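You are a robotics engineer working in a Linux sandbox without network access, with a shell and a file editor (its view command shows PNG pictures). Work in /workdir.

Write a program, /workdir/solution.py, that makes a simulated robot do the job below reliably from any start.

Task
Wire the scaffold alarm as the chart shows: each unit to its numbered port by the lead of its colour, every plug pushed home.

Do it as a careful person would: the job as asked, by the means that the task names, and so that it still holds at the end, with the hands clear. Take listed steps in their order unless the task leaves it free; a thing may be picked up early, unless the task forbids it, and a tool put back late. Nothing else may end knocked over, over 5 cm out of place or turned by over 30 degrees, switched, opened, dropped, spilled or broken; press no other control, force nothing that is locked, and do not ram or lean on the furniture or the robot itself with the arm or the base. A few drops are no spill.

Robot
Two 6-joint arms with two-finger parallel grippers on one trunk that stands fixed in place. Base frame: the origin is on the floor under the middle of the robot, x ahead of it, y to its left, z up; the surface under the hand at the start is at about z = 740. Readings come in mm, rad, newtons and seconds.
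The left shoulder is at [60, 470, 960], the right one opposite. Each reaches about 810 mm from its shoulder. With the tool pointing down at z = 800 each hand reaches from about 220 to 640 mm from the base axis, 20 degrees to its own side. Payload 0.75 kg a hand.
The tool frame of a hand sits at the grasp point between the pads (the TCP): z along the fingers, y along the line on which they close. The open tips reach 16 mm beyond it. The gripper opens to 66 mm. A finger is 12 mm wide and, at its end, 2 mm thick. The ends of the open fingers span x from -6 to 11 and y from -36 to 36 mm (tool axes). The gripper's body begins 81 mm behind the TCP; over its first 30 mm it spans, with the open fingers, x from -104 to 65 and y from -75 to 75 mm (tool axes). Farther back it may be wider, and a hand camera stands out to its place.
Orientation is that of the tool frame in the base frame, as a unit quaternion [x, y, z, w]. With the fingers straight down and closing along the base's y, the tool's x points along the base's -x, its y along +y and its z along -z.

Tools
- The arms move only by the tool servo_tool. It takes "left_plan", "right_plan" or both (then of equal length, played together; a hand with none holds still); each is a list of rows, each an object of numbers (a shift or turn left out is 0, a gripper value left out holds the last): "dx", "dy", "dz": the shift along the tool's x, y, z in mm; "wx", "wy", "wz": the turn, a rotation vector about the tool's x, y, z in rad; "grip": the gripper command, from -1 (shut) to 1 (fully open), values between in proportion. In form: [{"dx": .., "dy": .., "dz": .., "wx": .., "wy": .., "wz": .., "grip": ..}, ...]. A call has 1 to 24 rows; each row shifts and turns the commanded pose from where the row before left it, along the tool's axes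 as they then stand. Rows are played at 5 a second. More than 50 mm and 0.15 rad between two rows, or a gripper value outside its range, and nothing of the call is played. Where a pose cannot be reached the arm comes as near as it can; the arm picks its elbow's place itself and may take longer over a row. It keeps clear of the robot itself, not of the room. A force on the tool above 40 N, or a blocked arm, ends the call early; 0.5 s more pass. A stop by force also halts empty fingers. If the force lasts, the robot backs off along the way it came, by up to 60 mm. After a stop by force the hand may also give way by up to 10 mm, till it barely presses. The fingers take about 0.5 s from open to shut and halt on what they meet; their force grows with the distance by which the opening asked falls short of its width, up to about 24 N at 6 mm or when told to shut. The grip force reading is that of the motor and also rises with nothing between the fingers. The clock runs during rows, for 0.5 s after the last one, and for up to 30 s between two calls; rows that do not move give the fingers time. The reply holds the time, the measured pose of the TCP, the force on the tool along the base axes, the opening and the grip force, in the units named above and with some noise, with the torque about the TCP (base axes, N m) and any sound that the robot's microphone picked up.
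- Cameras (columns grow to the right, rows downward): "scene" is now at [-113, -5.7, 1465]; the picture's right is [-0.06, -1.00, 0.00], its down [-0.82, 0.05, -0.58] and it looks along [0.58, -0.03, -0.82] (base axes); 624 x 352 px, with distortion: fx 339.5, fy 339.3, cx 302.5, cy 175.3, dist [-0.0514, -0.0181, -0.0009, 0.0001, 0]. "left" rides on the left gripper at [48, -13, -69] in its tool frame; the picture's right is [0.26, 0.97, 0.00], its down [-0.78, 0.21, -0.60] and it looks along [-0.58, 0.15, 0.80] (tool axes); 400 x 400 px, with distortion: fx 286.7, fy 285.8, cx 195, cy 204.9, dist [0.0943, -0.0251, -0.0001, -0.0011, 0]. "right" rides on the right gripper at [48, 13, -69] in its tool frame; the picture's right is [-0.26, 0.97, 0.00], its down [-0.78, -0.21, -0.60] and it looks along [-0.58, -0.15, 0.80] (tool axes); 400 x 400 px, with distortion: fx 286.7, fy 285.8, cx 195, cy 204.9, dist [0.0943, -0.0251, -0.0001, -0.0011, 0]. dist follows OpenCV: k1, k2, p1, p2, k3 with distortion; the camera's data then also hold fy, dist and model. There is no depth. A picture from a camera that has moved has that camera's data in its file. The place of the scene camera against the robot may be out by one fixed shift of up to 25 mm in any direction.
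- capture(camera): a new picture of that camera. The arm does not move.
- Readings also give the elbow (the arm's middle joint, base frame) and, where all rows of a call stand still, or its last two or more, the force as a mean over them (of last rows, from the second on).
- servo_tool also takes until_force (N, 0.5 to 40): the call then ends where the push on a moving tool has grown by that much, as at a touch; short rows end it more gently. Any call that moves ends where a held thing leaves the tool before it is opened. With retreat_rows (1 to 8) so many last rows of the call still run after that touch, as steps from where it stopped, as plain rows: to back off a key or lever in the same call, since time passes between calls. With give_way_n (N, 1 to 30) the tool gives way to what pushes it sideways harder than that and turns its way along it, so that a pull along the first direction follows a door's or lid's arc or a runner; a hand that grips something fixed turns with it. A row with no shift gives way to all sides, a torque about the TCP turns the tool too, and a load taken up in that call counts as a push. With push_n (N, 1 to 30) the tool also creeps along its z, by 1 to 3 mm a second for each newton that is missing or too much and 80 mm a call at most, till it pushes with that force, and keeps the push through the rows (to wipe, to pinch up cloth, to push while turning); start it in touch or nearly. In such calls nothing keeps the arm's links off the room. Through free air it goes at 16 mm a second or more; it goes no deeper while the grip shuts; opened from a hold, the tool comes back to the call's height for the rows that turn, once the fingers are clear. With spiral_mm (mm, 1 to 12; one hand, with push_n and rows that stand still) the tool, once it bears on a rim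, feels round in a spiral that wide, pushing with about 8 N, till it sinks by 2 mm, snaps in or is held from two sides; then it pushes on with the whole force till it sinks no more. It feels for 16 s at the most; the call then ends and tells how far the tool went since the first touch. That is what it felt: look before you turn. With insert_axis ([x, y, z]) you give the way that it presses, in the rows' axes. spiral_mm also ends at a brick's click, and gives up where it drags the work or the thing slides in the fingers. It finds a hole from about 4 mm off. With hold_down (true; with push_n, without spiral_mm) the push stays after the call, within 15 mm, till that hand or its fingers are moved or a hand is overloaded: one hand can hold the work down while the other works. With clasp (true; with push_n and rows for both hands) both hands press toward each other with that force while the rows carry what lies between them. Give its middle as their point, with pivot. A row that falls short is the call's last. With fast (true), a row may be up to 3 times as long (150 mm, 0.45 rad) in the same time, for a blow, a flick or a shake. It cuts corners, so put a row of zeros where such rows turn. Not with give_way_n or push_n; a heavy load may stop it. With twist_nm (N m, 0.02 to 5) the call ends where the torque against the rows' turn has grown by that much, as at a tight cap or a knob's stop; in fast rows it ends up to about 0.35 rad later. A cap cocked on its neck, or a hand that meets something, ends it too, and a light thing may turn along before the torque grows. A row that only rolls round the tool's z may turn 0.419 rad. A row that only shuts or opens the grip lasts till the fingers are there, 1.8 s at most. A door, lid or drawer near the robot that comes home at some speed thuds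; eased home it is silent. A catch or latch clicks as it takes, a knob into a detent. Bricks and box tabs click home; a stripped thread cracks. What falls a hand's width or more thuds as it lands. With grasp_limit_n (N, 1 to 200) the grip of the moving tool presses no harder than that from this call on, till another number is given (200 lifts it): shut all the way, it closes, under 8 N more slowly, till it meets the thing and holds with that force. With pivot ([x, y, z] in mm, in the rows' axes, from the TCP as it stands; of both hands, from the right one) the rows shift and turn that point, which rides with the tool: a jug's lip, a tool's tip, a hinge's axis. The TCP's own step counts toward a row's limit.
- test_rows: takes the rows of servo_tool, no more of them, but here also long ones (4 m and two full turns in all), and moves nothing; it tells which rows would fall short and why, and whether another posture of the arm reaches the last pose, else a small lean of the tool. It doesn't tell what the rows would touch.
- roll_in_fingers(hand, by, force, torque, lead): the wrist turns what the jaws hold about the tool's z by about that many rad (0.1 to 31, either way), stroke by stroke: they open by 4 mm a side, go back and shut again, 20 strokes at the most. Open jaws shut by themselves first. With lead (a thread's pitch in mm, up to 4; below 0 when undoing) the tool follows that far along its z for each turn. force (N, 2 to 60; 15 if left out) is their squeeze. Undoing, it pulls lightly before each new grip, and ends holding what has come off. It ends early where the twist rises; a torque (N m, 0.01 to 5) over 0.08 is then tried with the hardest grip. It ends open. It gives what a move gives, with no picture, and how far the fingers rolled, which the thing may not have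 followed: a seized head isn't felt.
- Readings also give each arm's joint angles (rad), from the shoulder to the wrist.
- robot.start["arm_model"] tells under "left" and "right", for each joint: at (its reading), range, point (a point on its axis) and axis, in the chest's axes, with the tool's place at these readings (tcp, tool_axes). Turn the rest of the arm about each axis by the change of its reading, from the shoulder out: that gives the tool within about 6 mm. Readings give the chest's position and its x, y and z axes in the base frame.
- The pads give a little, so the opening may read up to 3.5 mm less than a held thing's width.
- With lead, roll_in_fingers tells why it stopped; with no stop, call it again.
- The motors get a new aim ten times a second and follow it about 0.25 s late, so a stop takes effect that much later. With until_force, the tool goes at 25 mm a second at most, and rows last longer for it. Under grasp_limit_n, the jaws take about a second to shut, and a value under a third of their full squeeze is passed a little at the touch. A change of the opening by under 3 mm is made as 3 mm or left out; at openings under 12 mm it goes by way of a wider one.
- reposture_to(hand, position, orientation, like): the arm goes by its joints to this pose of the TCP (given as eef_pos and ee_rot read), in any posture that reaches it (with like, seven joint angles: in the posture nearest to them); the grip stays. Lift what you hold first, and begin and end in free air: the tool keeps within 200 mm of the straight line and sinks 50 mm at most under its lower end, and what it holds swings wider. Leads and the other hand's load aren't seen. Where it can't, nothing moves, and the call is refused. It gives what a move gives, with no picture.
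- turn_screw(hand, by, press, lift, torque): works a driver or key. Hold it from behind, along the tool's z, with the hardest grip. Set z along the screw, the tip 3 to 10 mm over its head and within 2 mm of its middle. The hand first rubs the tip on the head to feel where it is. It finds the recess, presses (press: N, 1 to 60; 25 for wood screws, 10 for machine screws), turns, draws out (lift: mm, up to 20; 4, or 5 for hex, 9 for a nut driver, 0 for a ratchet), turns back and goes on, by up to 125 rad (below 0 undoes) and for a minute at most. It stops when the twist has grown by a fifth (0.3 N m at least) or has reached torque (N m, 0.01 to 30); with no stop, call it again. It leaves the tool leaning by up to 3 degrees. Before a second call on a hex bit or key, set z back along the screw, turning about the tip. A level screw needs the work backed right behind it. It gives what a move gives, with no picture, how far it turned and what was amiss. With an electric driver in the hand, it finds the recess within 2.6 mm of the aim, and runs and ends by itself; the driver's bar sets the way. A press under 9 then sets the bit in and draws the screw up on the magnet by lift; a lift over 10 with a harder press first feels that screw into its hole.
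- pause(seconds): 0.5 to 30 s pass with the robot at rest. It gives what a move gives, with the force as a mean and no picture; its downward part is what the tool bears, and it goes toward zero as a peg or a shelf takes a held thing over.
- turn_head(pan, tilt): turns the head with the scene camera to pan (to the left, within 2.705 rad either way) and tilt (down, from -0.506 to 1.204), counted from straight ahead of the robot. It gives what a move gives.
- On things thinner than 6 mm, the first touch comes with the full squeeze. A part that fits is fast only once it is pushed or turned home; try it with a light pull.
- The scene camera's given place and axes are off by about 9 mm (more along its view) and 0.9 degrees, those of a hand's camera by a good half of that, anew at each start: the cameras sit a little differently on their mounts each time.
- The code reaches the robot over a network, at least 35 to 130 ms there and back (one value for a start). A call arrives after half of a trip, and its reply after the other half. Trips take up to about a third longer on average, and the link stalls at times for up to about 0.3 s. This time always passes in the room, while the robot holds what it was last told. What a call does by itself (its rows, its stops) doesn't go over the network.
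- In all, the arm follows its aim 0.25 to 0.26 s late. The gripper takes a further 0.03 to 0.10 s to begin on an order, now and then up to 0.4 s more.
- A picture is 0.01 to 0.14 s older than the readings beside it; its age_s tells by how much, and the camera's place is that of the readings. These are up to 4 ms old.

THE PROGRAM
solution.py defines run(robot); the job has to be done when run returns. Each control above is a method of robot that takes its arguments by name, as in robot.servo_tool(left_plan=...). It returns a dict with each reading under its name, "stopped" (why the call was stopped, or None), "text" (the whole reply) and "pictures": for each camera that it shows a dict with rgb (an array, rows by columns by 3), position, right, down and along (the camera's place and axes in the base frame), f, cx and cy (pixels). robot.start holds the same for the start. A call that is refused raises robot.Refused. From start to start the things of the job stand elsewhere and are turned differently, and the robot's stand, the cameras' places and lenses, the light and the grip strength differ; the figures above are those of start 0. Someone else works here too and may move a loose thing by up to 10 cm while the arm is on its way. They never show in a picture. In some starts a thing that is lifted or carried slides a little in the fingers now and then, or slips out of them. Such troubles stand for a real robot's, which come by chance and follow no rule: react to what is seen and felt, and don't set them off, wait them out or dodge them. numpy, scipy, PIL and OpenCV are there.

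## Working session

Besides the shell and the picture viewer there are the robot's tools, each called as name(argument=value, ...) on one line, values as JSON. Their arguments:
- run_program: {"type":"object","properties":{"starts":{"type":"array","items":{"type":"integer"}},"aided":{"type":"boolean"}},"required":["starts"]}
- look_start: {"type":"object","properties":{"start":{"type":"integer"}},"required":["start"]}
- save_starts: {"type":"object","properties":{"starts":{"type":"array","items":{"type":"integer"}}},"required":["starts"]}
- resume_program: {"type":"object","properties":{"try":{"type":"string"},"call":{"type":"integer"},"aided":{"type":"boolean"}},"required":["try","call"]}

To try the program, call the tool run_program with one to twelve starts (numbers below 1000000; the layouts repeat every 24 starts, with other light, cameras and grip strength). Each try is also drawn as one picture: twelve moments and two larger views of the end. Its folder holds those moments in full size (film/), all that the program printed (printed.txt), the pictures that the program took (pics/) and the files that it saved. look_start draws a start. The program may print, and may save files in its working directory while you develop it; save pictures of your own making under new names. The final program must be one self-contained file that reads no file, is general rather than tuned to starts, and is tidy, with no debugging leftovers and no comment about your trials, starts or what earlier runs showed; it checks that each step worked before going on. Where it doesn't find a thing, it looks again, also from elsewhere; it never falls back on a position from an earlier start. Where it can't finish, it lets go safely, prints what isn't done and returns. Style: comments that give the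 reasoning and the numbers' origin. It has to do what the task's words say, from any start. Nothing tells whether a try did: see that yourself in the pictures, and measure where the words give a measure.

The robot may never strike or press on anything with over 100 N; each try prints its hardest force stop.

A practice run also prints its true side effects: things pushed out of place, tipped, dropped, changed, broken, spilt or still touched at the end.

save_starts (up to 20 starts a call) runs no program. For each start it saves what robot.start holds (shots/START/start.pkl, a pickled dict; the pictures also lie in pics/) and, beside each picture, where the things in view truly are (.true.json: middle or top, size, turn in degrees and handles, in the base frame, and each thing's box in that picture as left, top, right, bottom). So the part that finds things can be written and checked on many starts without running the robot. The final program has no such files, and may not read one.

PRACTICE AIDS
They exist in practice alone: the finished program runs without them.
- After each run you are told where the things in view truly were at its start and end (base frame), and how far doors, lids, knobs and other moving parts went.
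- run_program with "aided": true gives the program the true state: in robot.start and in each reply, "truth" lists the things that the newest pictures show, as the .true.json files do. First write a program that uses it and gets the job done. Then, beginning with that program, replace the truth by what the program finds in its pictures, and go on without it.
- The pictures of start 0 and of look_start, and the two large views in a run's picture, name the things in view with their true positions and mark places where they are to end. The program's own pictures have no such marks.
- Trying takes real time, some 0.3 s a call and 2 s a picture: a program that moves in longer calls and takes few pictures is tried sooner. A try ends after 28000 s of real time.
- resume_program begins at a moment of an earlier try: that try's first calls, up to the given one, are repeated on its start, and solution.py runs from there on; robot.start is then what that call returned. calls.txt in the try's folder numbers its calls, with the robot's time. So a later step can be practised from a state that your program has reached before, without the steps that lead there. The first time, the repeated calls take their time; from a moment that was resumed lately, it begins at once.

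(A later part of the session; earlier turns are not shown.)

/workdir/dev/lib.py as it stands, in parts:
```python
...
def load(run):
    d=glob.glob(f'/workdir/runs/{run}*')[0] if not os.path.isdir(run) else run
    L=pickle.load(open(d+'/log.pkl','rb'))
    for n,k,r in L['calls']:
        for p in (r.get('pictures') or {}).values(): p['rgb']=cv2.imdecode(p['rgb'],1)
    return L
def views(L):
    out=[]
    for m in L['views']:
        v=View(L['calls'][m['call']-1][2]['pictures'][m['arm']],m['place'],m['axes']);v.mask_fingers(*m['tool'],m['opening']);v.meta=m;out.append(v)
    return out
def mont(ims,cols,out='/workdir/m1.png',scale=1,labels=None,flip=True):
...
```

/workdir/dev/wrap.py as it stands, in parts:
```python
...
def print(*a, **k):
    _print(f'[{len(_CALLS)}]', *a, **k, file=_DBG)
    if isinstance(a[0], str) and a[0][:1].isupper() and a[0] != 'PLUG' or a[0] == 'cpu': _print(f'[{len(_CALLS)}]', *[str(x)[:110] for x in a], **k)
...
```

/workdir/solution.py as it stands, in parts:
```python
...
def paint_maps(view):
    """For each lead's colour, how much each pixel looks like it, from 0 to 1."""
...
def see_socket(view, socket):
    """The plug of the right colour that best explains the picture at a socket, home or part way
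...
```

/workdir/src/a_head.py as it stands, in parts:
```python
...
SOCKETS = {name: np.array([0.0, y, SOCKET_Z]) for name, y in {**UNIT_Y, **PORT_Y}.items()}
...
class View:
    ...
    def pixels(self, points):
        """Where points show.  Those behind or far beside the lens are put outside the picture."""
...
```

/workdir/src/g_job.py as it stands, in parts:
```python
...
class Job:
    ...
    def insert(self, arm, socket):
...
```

```bash
cd /workdir && cat src/e_bench.py src/f_plan.py; cat dev/wrap.py dev/lib.py build.sh
```

```text
# ---------------------------------------------------------------------------------------------
# What is on the table, and the room that it leaves for a hand

def finger_points(opening):
    """Points on the outer edges of both fingers, in tool axes from the grip point."""
    back, across, side = grid([0, 6, 12, 19, 27, 37, 50, 68, 86], [0, 0.5, 1], [-1, 1]).T
    x = (-2 - 0.39 * back) * (1 - across) + (8 + 0.3 * back) * across
    return np.column_stack([x, side * (opening / 2 + np.minimum(1.5 + 0.38 * back, 27)), 16.5 - back]) - GRIP_POINT


# The rest of the hand: the fingers' rail, the camera, the motor and the wrist.
PALM_POINTS = np.vstack([grid([-37, -6, 25], np.linspace(-75, 75, 9), [-72, -104]), grid([42, 65], [-25, 25], [-68, -92]),
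                         grid([-104, -80, -55], [-30, 0, 30], [-90, -135]), grid([-40, 40], [-40, 40], [-135, -190])]) - GRIP_POINT

# Boxes, each by its lowest and highest corner.
ROW_BOXES = [[(-4, -BOARD_HALF, -50), (80, BOARD_HALF, BOARD_TOP)], [(0, -HUB_HALF, 0), (80, HUB_HALF, HUB_TOP)]]
ROW_BOXES += [[(0, y - UNIT_HALF, 0), (60, y + UNIT_HALF, UNIT_BOX_TOP)] for y in UNIT_Y.values()]
ROW_BOXES += [[(x, UNIT_Y[name] - half, UNIT_BOX_TOP), (60, UNIT_Y[name] + half, top)] for name, (x, half, top) in UNIT_TOP.items()]

# The robot keeps a hand off the plate that carries its arms: off all that is behind this x of the
# base frame and under this height over the table.
PLATE_X, PLATE_TOP = 180.0, 110.0


class Bench:
    """Which sockets are filled and where the loose plugs were last seen."""

    def __init__(self, calibration):
        self.calibration = calibration
        self.seated = set()
        # Sockets in which a plug may have been left hanging.
        self.tried = set()
        self.loose = {colour: [] for colour in CHART}
        # Guesses at plugs that have moved unseen.
        self.traces = {colour: [] for colour in CHART}
        # What looked like a plug, but was none to the fingers.
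        self.phantoms = []

    def open_sockets(self, colour):
        return [socket for socket in CHART[colour] if socket not in self.seated]

    def missing(self, colour):
        return len(self.open_sockets(colour)) - len(self.loose[colour])

    def forget(self, plug):
        self.loose[plug.colour] = [other for other in self.loose[plug.colour] if other is not plug]

    def lose(self, plug):
        self.forget(plug)
        self.traces[plug.colour].append(plug)

    def trace(self, colour):
        """A guess at a missing plug: as it was lost, else a lead's length behind its twin, else before its unit."""
        if self.traces[colour]:
            return self.traces[colour][-1]
        for twin in self.loose[colour]:
            return Plug(colour, twin.place - LEAD_LENGTH * twin.axes[:, 0], frame(twin.yaw + np.pi))
        return Plug(colour, SOCKETS[CHART[colour][0]] - 130 * X, frame(0.0))

    def tow(self, colour, end):
        """One plug of a lead has been taken to end, which drags the other along the row till the cord is slack."""
        for twin in self.loose[colour]:
            self.lose(twin)
            slack = np.sqrt(max(TETHER ** 2 - (twin.place[0] - end[0]) ** 2, 0))
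            twin.place[1] = np.clip(twin.place[1], end[1] - slack, end[1] + slack)

    def clearance(self, poses, opening):
        """For each of n poses, the hand's least distance from the row, the seated plugs and the
        robot's plate, and that of its palm from the table."""
        axes = hand_axes(poses[:, 3], poses[:, 4], poses[:, 5])
        points = np.float32(np.vstack([PALM_POINTS, finger_points(opening)]) @ axes.transpose(0, 2, 1) + poses[:, None, :3])
        origin, site = self.calibration.site()
        least = np.minimum(points[:, :len(PALM_POINTS), 2].min(1) - 8,
                           np.maximum(points @ site[0] + origin[0] - PLATE_X, points[..., 2] - PLATE_TOP).min(1))
        lowest, highest = points.min(1), points.max(1)
        for low, high in np.float32(ROW_BOXES + [seated_box(socket) for socket in self.seated]):
            near = np.all((highest > low - 15) & (lowest < high + 15), axis=1)
            beyond = np.maximum(low - points[near], points[near] - high)
            distance = np.linalg.norm(np.maximum(beyond, 0), axis=-1) + np.minimum(beyond.max(-1), 0)
            least[near] = np.minimum(least[near], distance.min(1))
        return np.minimum(least, 15.0)

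    def crowding(self, poses, opening):
        """A cost for passing close: infinite under 3 mm, which is twice what a hand is placed to."""
        room = self.clearance(poses, opening)
        return np.where(room < 3, np.inf, (np.maximum(9 - room, 0) / 8) ** 2)

    def take_in(self, view, least):
        """Update the plugs from a view: add those that it shows, forget those that it should."""
        hanging = []
        for socket in self.tried - self.seated:
            plug = see_socket(view, socket)
            if plug and plug.likeness > least:
                if is_home(plug):
                    self.seated.add(socket)
                else:
                    hanging.append(plug)
        plain = copy(view)
        plain.clear = view.clear.copy()
        for socket in self.seated:
            plain.hide(corners(seated_box(socket)))
        for colour in CHART:
            wanted = len(self.open_sockets(colour))
            found = [plug for plug in hanging if plug.colour == colour] + (find_lying(plain, colour, least) if wanted else [])
            for plug in self.loose[colour]:
                same = [other for other in found if overlap(plug, other)]
                if np.linalg.norm(plug.place - view.place) < 0.85 * sight_range(view) and plain.shows(plug.corners()) > 0.9:
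                    # Less will do to confirm a plug than to find one.
                    again = None if same else fit_lying(plain, colour, plug.place)
                    if again and again.likeness > FAINT_LIKENESS:
                        found.append(again)
                    elif not same:
                        self.lose(plug)
                elif all(other.likeness < plug.likeness - 0.1 for other in same):
                    # A glimpse from afar or past a finger doesn't replace a better sight.
                    found = [other for other in found if other not in same] + [plug]
            found = [plug for plug in found if not any(overlap(plug, other) for other in self.phantoms)]
            found = self.loose[colour] = sorted(found, key=lambda plug: -plug.likeness)[:wanted]
            # The traces nearest to known plugs have been followed up.
            traces = self.traces[colour]
            while len(traces) > self.missing(colour):
                traces.remove(min(traces, key=lambda trace: min([np.linalg.norm(trace.place - plug.place) for plug in found], default=0)))


# ---------------------------------------------------------------------------------------------
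# Choosing poses

# The fingers' opening on the way, when coming down over a plug (4 mm to spare on each side) and
# when letting go.
WAY_OPENING, GRASP_OPENING, RELEASE_OPENING = 36.0, 21.0, 20.0
# The opening reads 12 mm on a plug's body, 8 on its boot and 16 with a cord caught beside it.
HELD_WIDTHS = 10.0, 13.8
# A plug stays level, so the hand has one tilt from the table to the socket.  Under 12 degrees the
# fingers lean against the row, over 40 the camera meets the table.
TILTS = np.radians([12, 16, 20, 24, 28, 32, 36, 40])
ROLLS = np.radians([0, -8, 8, -16, 16, -24, 24, -32, 32, -40, 40])


def grasp_poses(places, yaws, tilts, rolls):
    """Poses with the fingers astride plugs at places, and their tips as low as what these rest on:
    the table, or for a plug that hangs in a socket its own underside."""
    angles = np.column_stack(np.broadcast_arrays(yaws, tilts, rolls))
    tips = finger_points(GRASP_OPENING)[:6] @ hand_axes(*angles.T).transpose(0, 2, 1)
    up = frame(angles[:, 0], 0.0, angles[:, 2])[:, :, 2]
    height = np.where(places[..., 2] < 20, places[..., 2], BODY_HALF[2])
    return np.column_stack([places - up * ((tips[..., 2].min(1) + height) / up[:, 2])[:, None], angles])


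def hover_poses(grasps):
    """Above and behind grasps, where the camera sees the plug well under the fingertips."""
    heading = frame(grasps[:, 3])[:, :, 0]
    return grasps + np.column_stack([52 * Z - 18 * heading, np.zeros((len(grasps), 3))])


def grasp_costs(arm, bench, poses):
    """What speaks against each of these poses for taking a plug.
    A rolled hand gets past the row or the robot's plate but holds the plug less deeply."""
    costs = arm.effort(poses) + 0.3 * arm.effort(hover_poses(poses)) + (poses[:, 5] / 0.3) ** 2 + ((poses[:, 4] - 0.38) / 0.6) ** 2
    able = np.isfinite(costs)
    costs[able] += bench.crowding(poses[able], GRASP_OPENING)
    return costs


def insert_options(arm, bench, socket, tilts):
    """For each tilt, the best roll about the plug's axis for pushing it into socket, and its cost."""
    tilt, roll = grid(tilts, np.radians(np.arange(-48, 49, 6))).T
    home = np.column_stack([np.tile(SOCKETS[socket] - X * BODY_HALF[0], (len(tilt), 1)), 0 * tilt, tilt, roll])
    # Under a push, the commanded pose lies some 25 mm beyond the true one.
    costs = np.max([arm.effort(shifted(home, X * along)) for along in (-35, 0, 12)], axis=0) + (roll / 0.9) ** 2
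    able = np.isfinite(costs)
    costs[able] += bench.crowding(home[able], RELEASE_OPENING)
    costs = costs.reshape(len(tilts), -1)
    return roll[costs.argmin(1)], costs.min(1)


def socket_cost(arms, bench, socket):
    """How hard a socket is for the arm that it suits best; 4 stands for out of reach."""
    return min(4.0, *(insert_options(arm, bench, socket, TILTS[::2])[1].min() for arm in arms))


def hindrance(arms, bench, socket):
    """How much harder a plug in this socket would make the open ones beside it."""
    beside = [other for other in PORT_Y.keys() - bench.seated if 0 < abs(PORT_Y[other] - SOCKETS[socket][1]) < 40]
    before = sum(socket_cost(arms, bench, other) for other in beside)
    bench.seated.add(socket)
    after = sum(socket_cost(arms, bench, other) for other in beside)
    bench.seated.remove(socket)
    return after - before


def resting_spots(arms, bench, plug, socket):
    """Places and yaws in which to lay a plug down on its way to socket, and the cost of each: that
    of going on from there, and of how far its cord has to be dragged and bent."""
    x, y, yaws = grid([-85, -125, -165], SOCKETS[socket][1] + np.arange(-240, 241, 40), np.radians(np.arange(-90, 91, 30))).T
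    places = np.column_stack([x, y, np.full(len(x), BODY_HALF[2])])
    costs = np.full(len(x), np.inf)
    for arm in arms:
        for tilt, cost in zip(TILTS, insert_options(arm, bench, socket, TILTS)[1]):
            if np.isfinite(cost):
                costs = np.minimum(costs, cost + grasp_costs(arm, bench, grasp_poses(places, yaws, tilt, 0.0)))
    # Nearer the row, the cords of finished leads lie thicker.
    costs += np.linalg.norm(places - plug.place, axis=1) / 300 + np.abs(wrap(yaws - plug.yaw)) / 4 + x / 250 + 1
    for other in sum(bench.loose.values(), []):
        if other is not plug:
            costs[np.linalg.norm(places - other.place, axis=1) < 55] += 2
    for end in bench.seated.intersection(CHART[plug.colour]):
        costs[np.linalg.norm(places - SOCKETS[end], axis=1) > TETHER - 20] = np.inf
    return places, yaws, costs


def resting_pose(arm, bench, spots, turned, tilt):
    """The best pose, and its cost, for laying down on one of the spots a plug that this arm holds
    with this tilt, and turned by this angle against the hand."""
    places, yaws, costs = spots
    poses = grasp_poses(places, yaws + turned, tilt, 0.0)
    costs = costs + grasp_costs(arm, bench, poses)
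    return poses[costs.argmin()], costs.min()


# A way to deal with a plug: which arm takes it in which pose, and where it lays it down again, if at all.
Option = namedtuple("Option", "cost arm grasp rest")


def options_for(arms, bench, plug, socket):
    """Ways to get a plug to socket.  Laying it down in between is only thought of where there is no
    good way in one grasp; then the hand may also take it from its pin's end."""
    tilts, rolls = grid(TILTS, ROLLS).T
    options = []
    for arm in arms:
        poses = grasp_poses(plug.place, plug.yaw, tilts, rolls)
        costs = grasp_costs(arm, bench, poses) + np.repeat(insert_options(arm, bench, socket, TILTS)[1], len(ROLLS))
        options += [Option(cost, arm, pose, None) for cost, pose in zip(costs, poses) if np.isfinite(cost)]
    if all(option.cost > 3.5 for option in options):
        spots = resting_spots(arms, bench, plug, socket)
        for arm in arms:
            for turned in (0, np.pi):
                for tilt in (0.0, *TILTS[::2]):
                    poses = grasp_poses(plug.place, plug.yaw + turned, tilt, ROLLS)
                    costs = grasp_costs(arm, bench, poses)
                    if np.isfinite(costs.min()):
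                        rest, more = resting_pose(arm, bench, spots, turned, tilt)
                        options += [Option(cost, arm, pose, rest) for cost, pose in zip(costs + more + 1, poses) if np.isfinite(cost)]
    return options


def way_to(arm, bench, goal, height, opening):
    """Poses that lead to goal at this height or over it, clear of things and within the arm's
    reach; None if there are none.  Ways that go higher, that turn farther from the row or that
    tilt the hand less meanwhile are tried in that order of extra effort."""
    start, goal = arm.pose(), arm.unwound(goal)
    ends = np.array([start, goal])
    room = min(7.0, bench.clearance(ends, opening).min() - 1)
    ways = grid([0, 15, 35, 70, 120], [0, 55, 80, 110], [0, 0.2, 0.4])
    for rise, back, upright in ways[np.argsort(ways @ [1.0, 0.4, 120.0])]:
        raised = np.maximum(ends, [-np.inf, -np.inf, height + rise, -np.inf, -np.inf, -np.inf])
        drawn = raised - [0, 0, 0, 0, upright, 0]
        if back:
            drawn[:, 0] = np.minimum(drawn[:, 0], -back)
        poses, last = [], start
        for pose in (raised[0], drawn[0], drawn[1], raised[1]):
            if min(np.abs((pose - other) * [1, 1, 1, 100, 100, 100]).max() for other in (last, goal)) > 3:
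                poses.append(pose)
                last = pose
        route = arm.route(poses + [goal], 20.0)
        if arm.strain(route).max() < 1.2 and bench.clearance(route, opening).min() > room:
            return poses + [goal]
    return None


# ---- development logging
import pickle, time
np.set_printoptions(precision=2, suppress=True, linewidth=170)
_VIEWS, _CALLS = [], []
_run, _look = run, Arm.look
def _logged_look(self, *a, **k):
    v = _look(self, *a, **k)
    _VIEWS.append(dict(call=len(_CALLS), arm=self.name, place=v.place.copy(), axes=v.axes.copy(), tool=self.tool(), opening=self.opening,
                       joints=self.joints.copy(), cal=self.calibration.values.copy(), pose=self.pose()))
    return v
Arm.look = _logged_look
class _Proxy:
    def __init__(s, r): s._r = r; s.start = r.start; s.Refused = r.Refused
    def __getattr__(s, n):
        f = getattr(s._r, n)
        def g(**k):
            r = f(**k); _CALLS.append((n, k, r)); return r
        return g
_print = print
_DBG = open('dbg.txt', 'w', buffering=1)
def print(*a, **k):
    _print(f'[{len(_CALLS)}]', *a, **k, file=_DBG)
    if isinstance(a[0], str) and a[0][:1].isupper() and a[0] != 'PLUG' or a[0] == 'cpu': _print(f'[{len(_CALLS)}]', *[str(x)[:110] for x in a], **k)
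def note(held, guess, socket):
    _VIEWS[-1].update(held=(held.colour, held.place, held.axes), guess=(guess.place, guess.axes), socket=socket)
def run(robot):
    t = time.process_time()
    try: _run(_Proxy(robot))
    except Exception:
        import traceback; traceback.print_exc(file=_DBG); raise
    finally:
        print('cpu', round(time.process_time() - t), 'pics', len(_VIEWS))
        if not globals().get('OFFLINE'):
            import io
            for n, k, r in _CALLS:
                for p in (r.get('pictures') or {}).values():
                    p['rgb'] = cv2.imencode('.png', np.asarray(p['rgb'], np.uint8))[1]
            pickle.dump(dict(start=robot.start, calls=_CALLS, views=_VIEWS), open('log.pkl', 'wb'))
import glob,pickle,numpy as np,time,sys,os
np.set_printoptions(precision=2,suppress=True,linewidth=170)
exec(''.join(open(f).read() for f in sorted(glob.glob('/workdir/src/*.py'))))
def load(run):
    d=glob.glob(f'/workdir/runs/{run}*')[0] if not os.path.isdir(run) else run
    L=pickle.load(open(d+'/log.pkl','rb'))
    for n,k,r in L['calls']:
        for p in (r.get('pictures') or {}).values(): p['rgb']=cv2.imdecode(p['rgb'],1)
    return L
def views(L):
    out=[]
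    for m in L['views']:
        v=View(L['calls'][m['call']-1][2]['pictures'][m['arm']],m['place'],m['axes']);v.mask_fingers(*m['tool'],m['opening']);v.meta=m;out.append(v)
    return out
def mont(ims,cols,out='/workdir/m1.png',scale=1,labels=None,flip=True):
    R=[]
    for i,im in enumerate(ims):
        im=np.clip(im,0,255).astype(np.uint8)
        if im.ndim==2: im=np.dstack([im]*3)
        im=im[...,::-1].copy()
        if flip: im=im[::-1,::-1].copy()
        if scale!=1: im=cv2.resize(im,None,fx=scale,fy=scale,interpolation=cv2.INTER_CUBIC if scale>1 else cv2.INTER_AREA)
        if labels is not None: cv2.putText(im,str(labels[i]),(2,12),0,0.45,(0,255,255),1)
        R.append(im)
    H=max(i.shape[0] for i in R);W=max(i.shape[1] for i in R)
    M=np.zeros(((len(R)+cols-1)//cols*H,cols*W,3),np.uint8)
    for k,i in enumerate(R): M[k//cols*H:k//cols*H+i.shape[0],k%cols*W:k%cols*W+i.shape[1]]=i
    cv2.imwrite(out,M)
def draw(im,view,place,axes,col=(255,0,255),s=1):
    C=grid([-1,1],[-1,1],[-1,1])*BODY_HALF
    P=(view.pixels(np.vstack([C,[[13,0,0],[22,0,0],[-13,0,0],[-23,0,0]]])@axes.T+place)+0.5)*s-0.5
    for i,j in [(i,j) for i in range(8) for j in range(i) if bin(i^j).count('1')==1]+[(8,9)]:
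        cv2.line(im,tuple((P[i]*16).astype(int).tolist()),tuple((P[j]*16).astype(int).tolist()),col,1,cv2.LINE_AA,4)
#!/bin/bash
cd /workdir
if [ "$1" = dev ]; then cat src/*.py $2 dev/wrap.py > solution.py; else cat src/*.py | grep -v '#dbg$' > solution.py; fi
python3 -m py_compile solution.py && wc -l solution.py
```

```bash
cd /workdir && grep -n -A32 "PLUG red" runs/014_start112/dbg.txt | head -120; grep inspect runs/014_start112/dbg.txt; python3 - <<'E'
import pickle
L=pickle.load(open('runs/014_start112/log.pkl','rb'))
print(L.keys())
c=L['calls']
print(type(c[0]), c[5].keys() if isinstance(c[5],dict) else c[5][:2])
E
```

```text
159:[284] PLUG red port 1 [-119.   87.    6.] -95 0.82 left cost 0.32 yaw, tilt, roll [-95.  24.   0.] rest None
160-[288]    seen [-119.8   84.3    7.1] -92 0.72 [-0.02  0.01  1.  ]
161-[291]    above 17 [ 0.4 -0.8 16.2]
162-[292]    down 8 [ 0.3 -0.1  7.8] 0
163-[293]    down 3 [-0.2 -0.2  2.8] -1
164-[294]    down -1 [ 0.2 -0.3  0.1] 2
165-[295]    down -4 [0.7 1.1 0.3] 6
166-[296]    width 11.9 F [-11.   8.   7.]
167-[299]    held 11.9 pin [-1.   0.4 -0.8] pitch -1 0.73 grip [ 0.  -0.4  2.5]
168-[302]    near (0, 0) [-2.8  0.2 -0.2]
169-[303]    push 2 0 [0.2 0.2 0.2] [-3.  1.  1.]  
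170-[304]    push 4 3 [ 1.7 -0.   0.2] [-9.  3.  1.]  
171-[305]    push 5 7 [ 1.9 -0.1  0.4] [-4. -4.  1.]  
172-[306]    push 6 12 [ 3.4 -0.1  0.4] [-14.   0.   0.]  
173-[307]    push 7 18 [ 4.5 -0.4  0.1] [-22.   2.   1.]  
174-[308]    push 8 24 [ 6.  -0.2  0.2] [-23.  -3.  -1.]  
175-[309]    push 9 30 [ 6.6 -0.   0.2] [10. -8.  2.]  stopped in row 1 (left hand): the force on the tool passed its limit a
176-[310]    push 9 38 [ 8.6 -0.8  0.6] [-22. -12.  -4.] snap 
177-[311]    push 9.0 15 [ 8.7 -0.1  0.6] [ -2. -16.   3.]  
178-[311]    home [25.  0.]
179-[316]    search red [-102.9  418.4    1.6] 0.62 [([-108.0, 416.0], 81, 0.94)]
180:[316] PLUG red BATTERY [-108.  416.    6.] 81 0.94 left cost 0.35 yaw, tilt, roll [81. 24.  0.] rest None
181-[318]    seen [-109.4  415.7    6.6] 79 0.87 [-0.01  0.    1.  ]
182-[321]    above 17 [ 0.1 -0.5 16.4]
183-[322]    down 8 [ 0.2 -0.9  8.7] 1
184-[323]    down 3 [0.5 0.2 3.2] 2
185-[324]    down -1 [ 0.4 -0.   1. ] 8
186-[325]    width 11.9 F [-9.  4. 10.]
187-[328]    held 11.9 pin [-0.9  0.6  0.3] pitch 1 0.81 grip [-0.9 -0.6  2.8]
188-[331]    near (0, 0) [-1.7 -0.6  0.4]
189-[332]    push 2 0 [1.4 0.6 1.3] [-7.  2.  5.]  
190-[333]    push 4 3 [2.4 0.6 0.9] [-12.   2.   5.]  
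191-[334]    push 5 7 [3.3 0.6 1. ] [-17.   3.   5.]  
192-[335]    push 6 12 [4.2 0.5 1.1] [-17.  -1.   6.]  
193-[336]    push 7 18 [6.1 0.5 1. ] [-21.  -0.   1.]  
194-[337]    push 8 24 [8.3 0.5 1.1] [-23.   0.  -1.] snap 
195-[338]    push 9.0 15 [8.6 0.7 1. ] [-19.   1.   2.]  
196-[338]    home [23. 18.]
197-[341] PLUG white SIREN [-146.  496.    7.] 87 0.73 left cost 0.29 yaw, tilt, roll [87. 24.  0.] rest None
198-[343]    seen [-146.2  495.5    6.6] 83 0.8 [-0.02  0.02  1.  ]
199-[346]    above 17 [-0.7 -0.3 17.2]
200-[347]    down 8 [ 0.3 -0.4  7.8] 2
201-[348]    down 3 [ 0.2 -0.2  3.3] 1
202-[349]    down -1 [0.6 0.2 1.2] 11
203-[351]    width 11.9 F [-5.  1.  1.]
204-[354]    held 11.9 pin [-1.8  0.5  0.4] pitch 1 0.66 grip [ 0.3 -0.5  2.6]
205-[357]    near (0, 0) [-2.3 -0.9 -0.6]
206-[358]    push 2 0 [-0.2 -0.4 -0.2] [-5.  1.  3.]  
207-[359]    push 4 3 [-0.1 -0.5 -0.4] [-12.   1.   5.]  
208-[360]    push 5 7 [ 0.1 -0.4 -0.5] [-19.   1.   8.]  
209-[360]    missed [23. 12.]
210-[363]    held 11.9 pin [-0.4 -0.   0.2] pitch 0 0.67 grip [ 0.7 -0.5  2.4]
211-[366]    near (0, 2) [-2.6 -0.   2.1]
212-[367]    push 2 0 [0.5 0.1 1.6] [-6.  1.  4.]  
[514]    inspect GATE 0.92 -1.2
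[514]    inspect LAMP 0.92 -0.4
[514]    inspect CAMERA 1.01 -1.6
[516]    inspect port 8 0.97 -1.0
[516]    inspect port 6 0.96 -0.9
[516]    inspect port 7 1.02 -1.2
[516]    inspect MOTION 1.0 -1.0
[518]    inspect port 4 0.94 -0.8
[518]    inspect port 2 0.85 -0.9
[518]    inspect port 3 0.67 -0.6
[518]    inspect port 5 0.95 -0.3
[521]    inspect KEYPAD 0.92 -1.6
[521]    inspect BEACON 0.94 -1.1
[521]    inspect port 1 0.82 0.3
[523]    inspect BATTERY 0.94 -0.5
[523]    inspect SIREN 0.88 0.2
dict_keys(['start', 'calls', 'views'])
<class 'tuple'> ('capture', {'camera': 'left'})
```

```bash
cd /workdir && python3 - <<'E'
import sys; sys.path.insert(0,'dev')
from lib import *
L=load('014_start112')
for i,(n,k,r) in enumerate(L['calls']):
    if r.get('heard') or r.get('stopped'): print(i+1,n,r.get('heard'),r.get('stopped'))
V=views(L)
ims=[];lab=[]
for v in V:
    if v.meta['call']>=311:
        s=SOCKETS['port 1']
        p=see_socket(v,'port 1')
        px=v.pixels(s-13*X)
        if p or (0<px[0]<400 and 0<px[1]<400):
            print(v.meta['call'],v.place.round(),px.round(),p and (round(float(p.likeness),2),(p.place-s+13*X).round(1)))
            c=np.int32(px); pad=cv2.copyMakeBorder(v.rgb,60,60,60,60,0)
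            ims.append(pad[c[1]+10:c[1]+110,c[0]+10:c[0]+110]);lab.append(v.meta['call'])
mont(ims,4,scale=3,labels=lab)
E
cat runs/014_start112/printed.txt | tail -60
```

```text
70 servo_tool snap None
97 servo_tool snap None
123 servo_tool snap None
164 servo_tool snap None
191 servo_tool snap None
216 servo_tool snap None
253 servo_tool snap None
280 servo_tool snap None
309 servo_tool None stopped in row 1 (left hand): the force on the tool passed its limit at 40 N (the readings are from after the stop); the commanded pose is now the measured one
310 servo_tool snap None
337 servo_tool snap None
372 servo_tool snap None
401 servo_tool snap None
426 servo_tool snap None
453 servo_tool snap None
480 servo_tool snap None
508 servo_tool snap None
378 [-202.  278.  231.] [349. 247.] None
392 [-135.   59.   96.] [304. 252.] None
417 [-132.  175.   99.] [ 10. 187.] None
486 [-190. -197.  223.] [129. 351.] None
488 [-196. -138.  123.] [ 95. 311.] None
516 [ -66. -328.  222.] [241. 383.] None
518 [ -65. -182.  217.] [217. 296.] None
[524] All sixteen plugs are home.
[524] cpu 57 pics 75Traceback (most recent call last):
  File "<stdin>", line 11, in <module>
  File "<string>", line 911, in see_socket
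  File "<string>", line 908, in score
  File "<string>", line 768, in plug_likeness
AttributeError: 'View' object has no attribute 'paint'
```

View /workdir/m1.png

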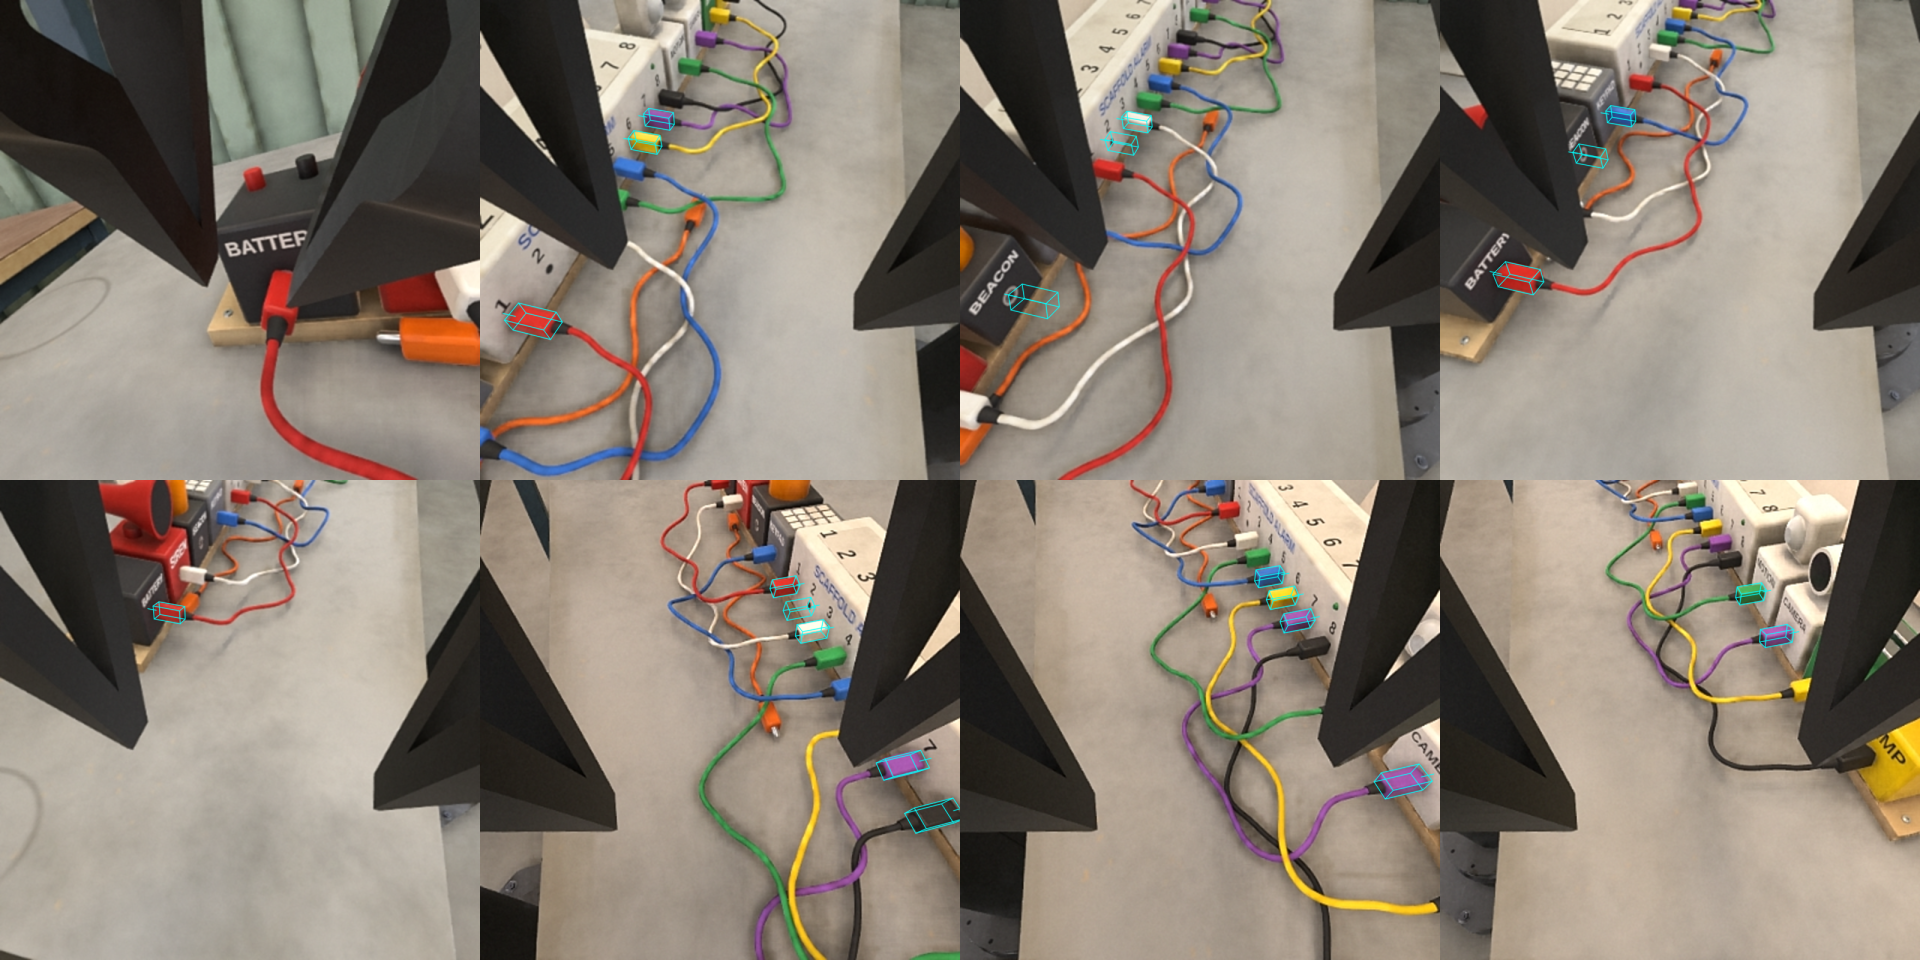

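```bash
cd /workdir && cat > dev/t22.py <<'E'
import sys; sys.path.insert(0,'dev')
from lib import *
L=load(sys.argv[1]); sock=sys.argv[2]; first=int(sys.argv[3])
V=views(L)
ims=[];lab=[]
for v in V:
    if v.meta['call']>=first:
        v.paint=paint_maps(v)
        s=SOCKETS[sock]
        p=see_socket(v,sock)
        px=v.pixels(s-13*X)
        if p or (0<px[0]<400 and 0<px[1]<400):
            print(v.meta['call'],v.place.round(),px.round(),p and (round(float(p.likeness),2),(p.place-s+13*X).round(1)))
            c=np.int32(px); pad=cv2.copyMakeBorder(v.rgb,60,60,60,60,0)
            ims.append(pad[c[1]+20:c[1]+100,c[0]+20:c[0]+100]);lab.append(v.meta['call'])
mont(ims,4,scale=4,labels=lab)
E
python3 dev/t22.py 014_start112 'port 1' 311
```

```text
378 [-202.  278.  231.] [349. 247.] None
392 [-135.   59.   96.] [304. 252.] None
417 [-132.  175.   99.] [ 10. 187.] None
486 [-190. -197.  223.] [129. 351.] None
488 [-196. -138.  123.] [ 95. 311.] None
516 [ -66. -328.  222.] [241. 383.] None
518 [ -65. -182.  217.] [217. 296.] None
521 [-64. 264. 231.] [214. 204.] (0.82, array([-0.4, -0.4,  0.4]))
523 [-61. 457. 228.] [166. 325.] None
```

View /workdir/m1.png

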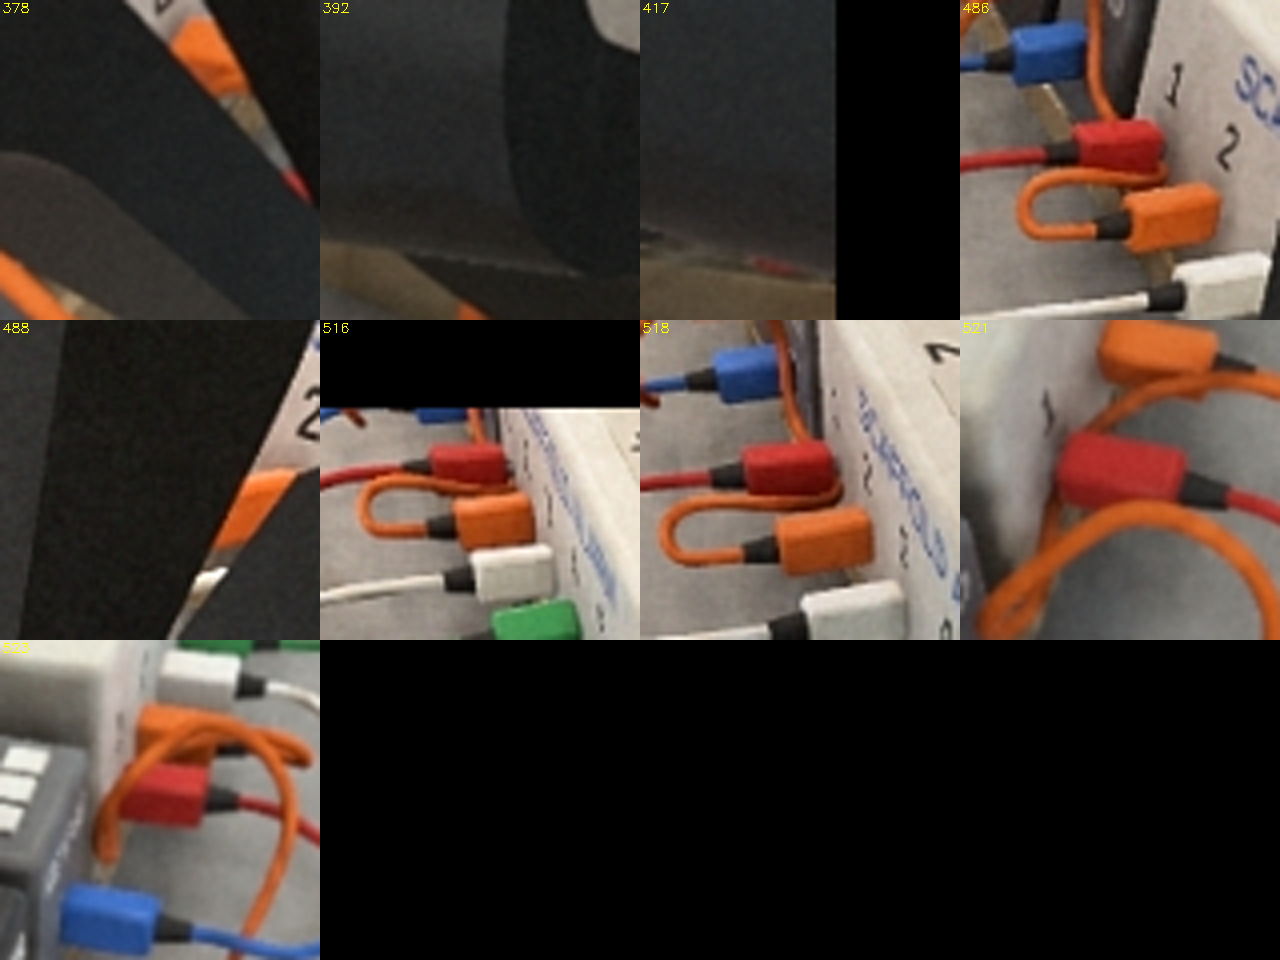

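```bash
cd /workdir && ls runs/014_start112/film runs/014_start112/pics | head -120 | tr '\n' ' '; head -5 runs/014_start112/calls.txt; python3 - <<'E'
import sys; sys.path.insert(0,'dev')
from lib import *
L=load('014_start112')
V=views(L)
S=[v for v in V if 280<=v.meta['call']<=330 or v.meta['call'] in(521,523,518,486)]
mont([v.rgb for v in S],4,scale=1.2,labels=[v.meta['call'] for v in S])
E
```

```text
runs/014_start112/film: 00_0s.png 01_34s.png 02_59s.png 03_103s.png 04_133s.png 05_191s.png 06_247s.png 07_343s.png 08_426s.png 09_587s.png 10_686s.png 11_798s.png  runs/014_start112/pics: 000_left.json 000_left.png 000_right.json 000_right.png 000_scene.json 000_scene.png 005_scene.json 005_scene.png 007_left.json 007_left.png 010_left.json 010_left.png 012_left.json 012_left.png 015_left.json 015_left.png 017_left.json 017_left.png 019_left.json 019_left.png 022_left.json 022_left.png 024_left.json 024_left.png 027_left.json 027_left.png 029_left.json 029_left.png 032_left.json 032_left.png 036_right.json 036_right.png 039_right.json 039_right.png 041_right.json 041_right.png 044_right.json 044_right.png 046_right.json 046_right.png 048_right.json 048_right.png 051_right.json 051_right.png 053_right.json 053_right.png 056_right.json 056_right.png 058_right.json 058_right.png 061_right.json 061_right.png 064_right.json 064_right.png 076_right.json 076_right.png 094_right.json 094_right.png 096_right.json 096_right.png 108_right.json 108_right.png 126_right.json 126_right.png 139_right.json 139_right.png 156_right.json 156_right.png 158_right.json 158_right.png 160_right.json 160_right.png 163_right.json 163_right.png 165_right.json 165_right.png 167_right.json 167_right.png 170_right.json 170_right.png 172_right.json 172_right.png 184_right.json 184_right.png 202_left.json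 202_left.png 214_left.json 214_left.png 230_left.json 230_left.png 232_left.json 232_left.png 242_left.json 242_left.png 260_right.json 260_right.png 271_right.json 271_right.png 281_right.json 281_right.png 297_right.json 297_right.png 299_right.json 299_right.png 311_right.json 1 2.2 s servo_tool
2 5.0 s servo_tool
3 6.2 s turn_head
4 6.3 s capture
5 8.9 s servo_tool
```

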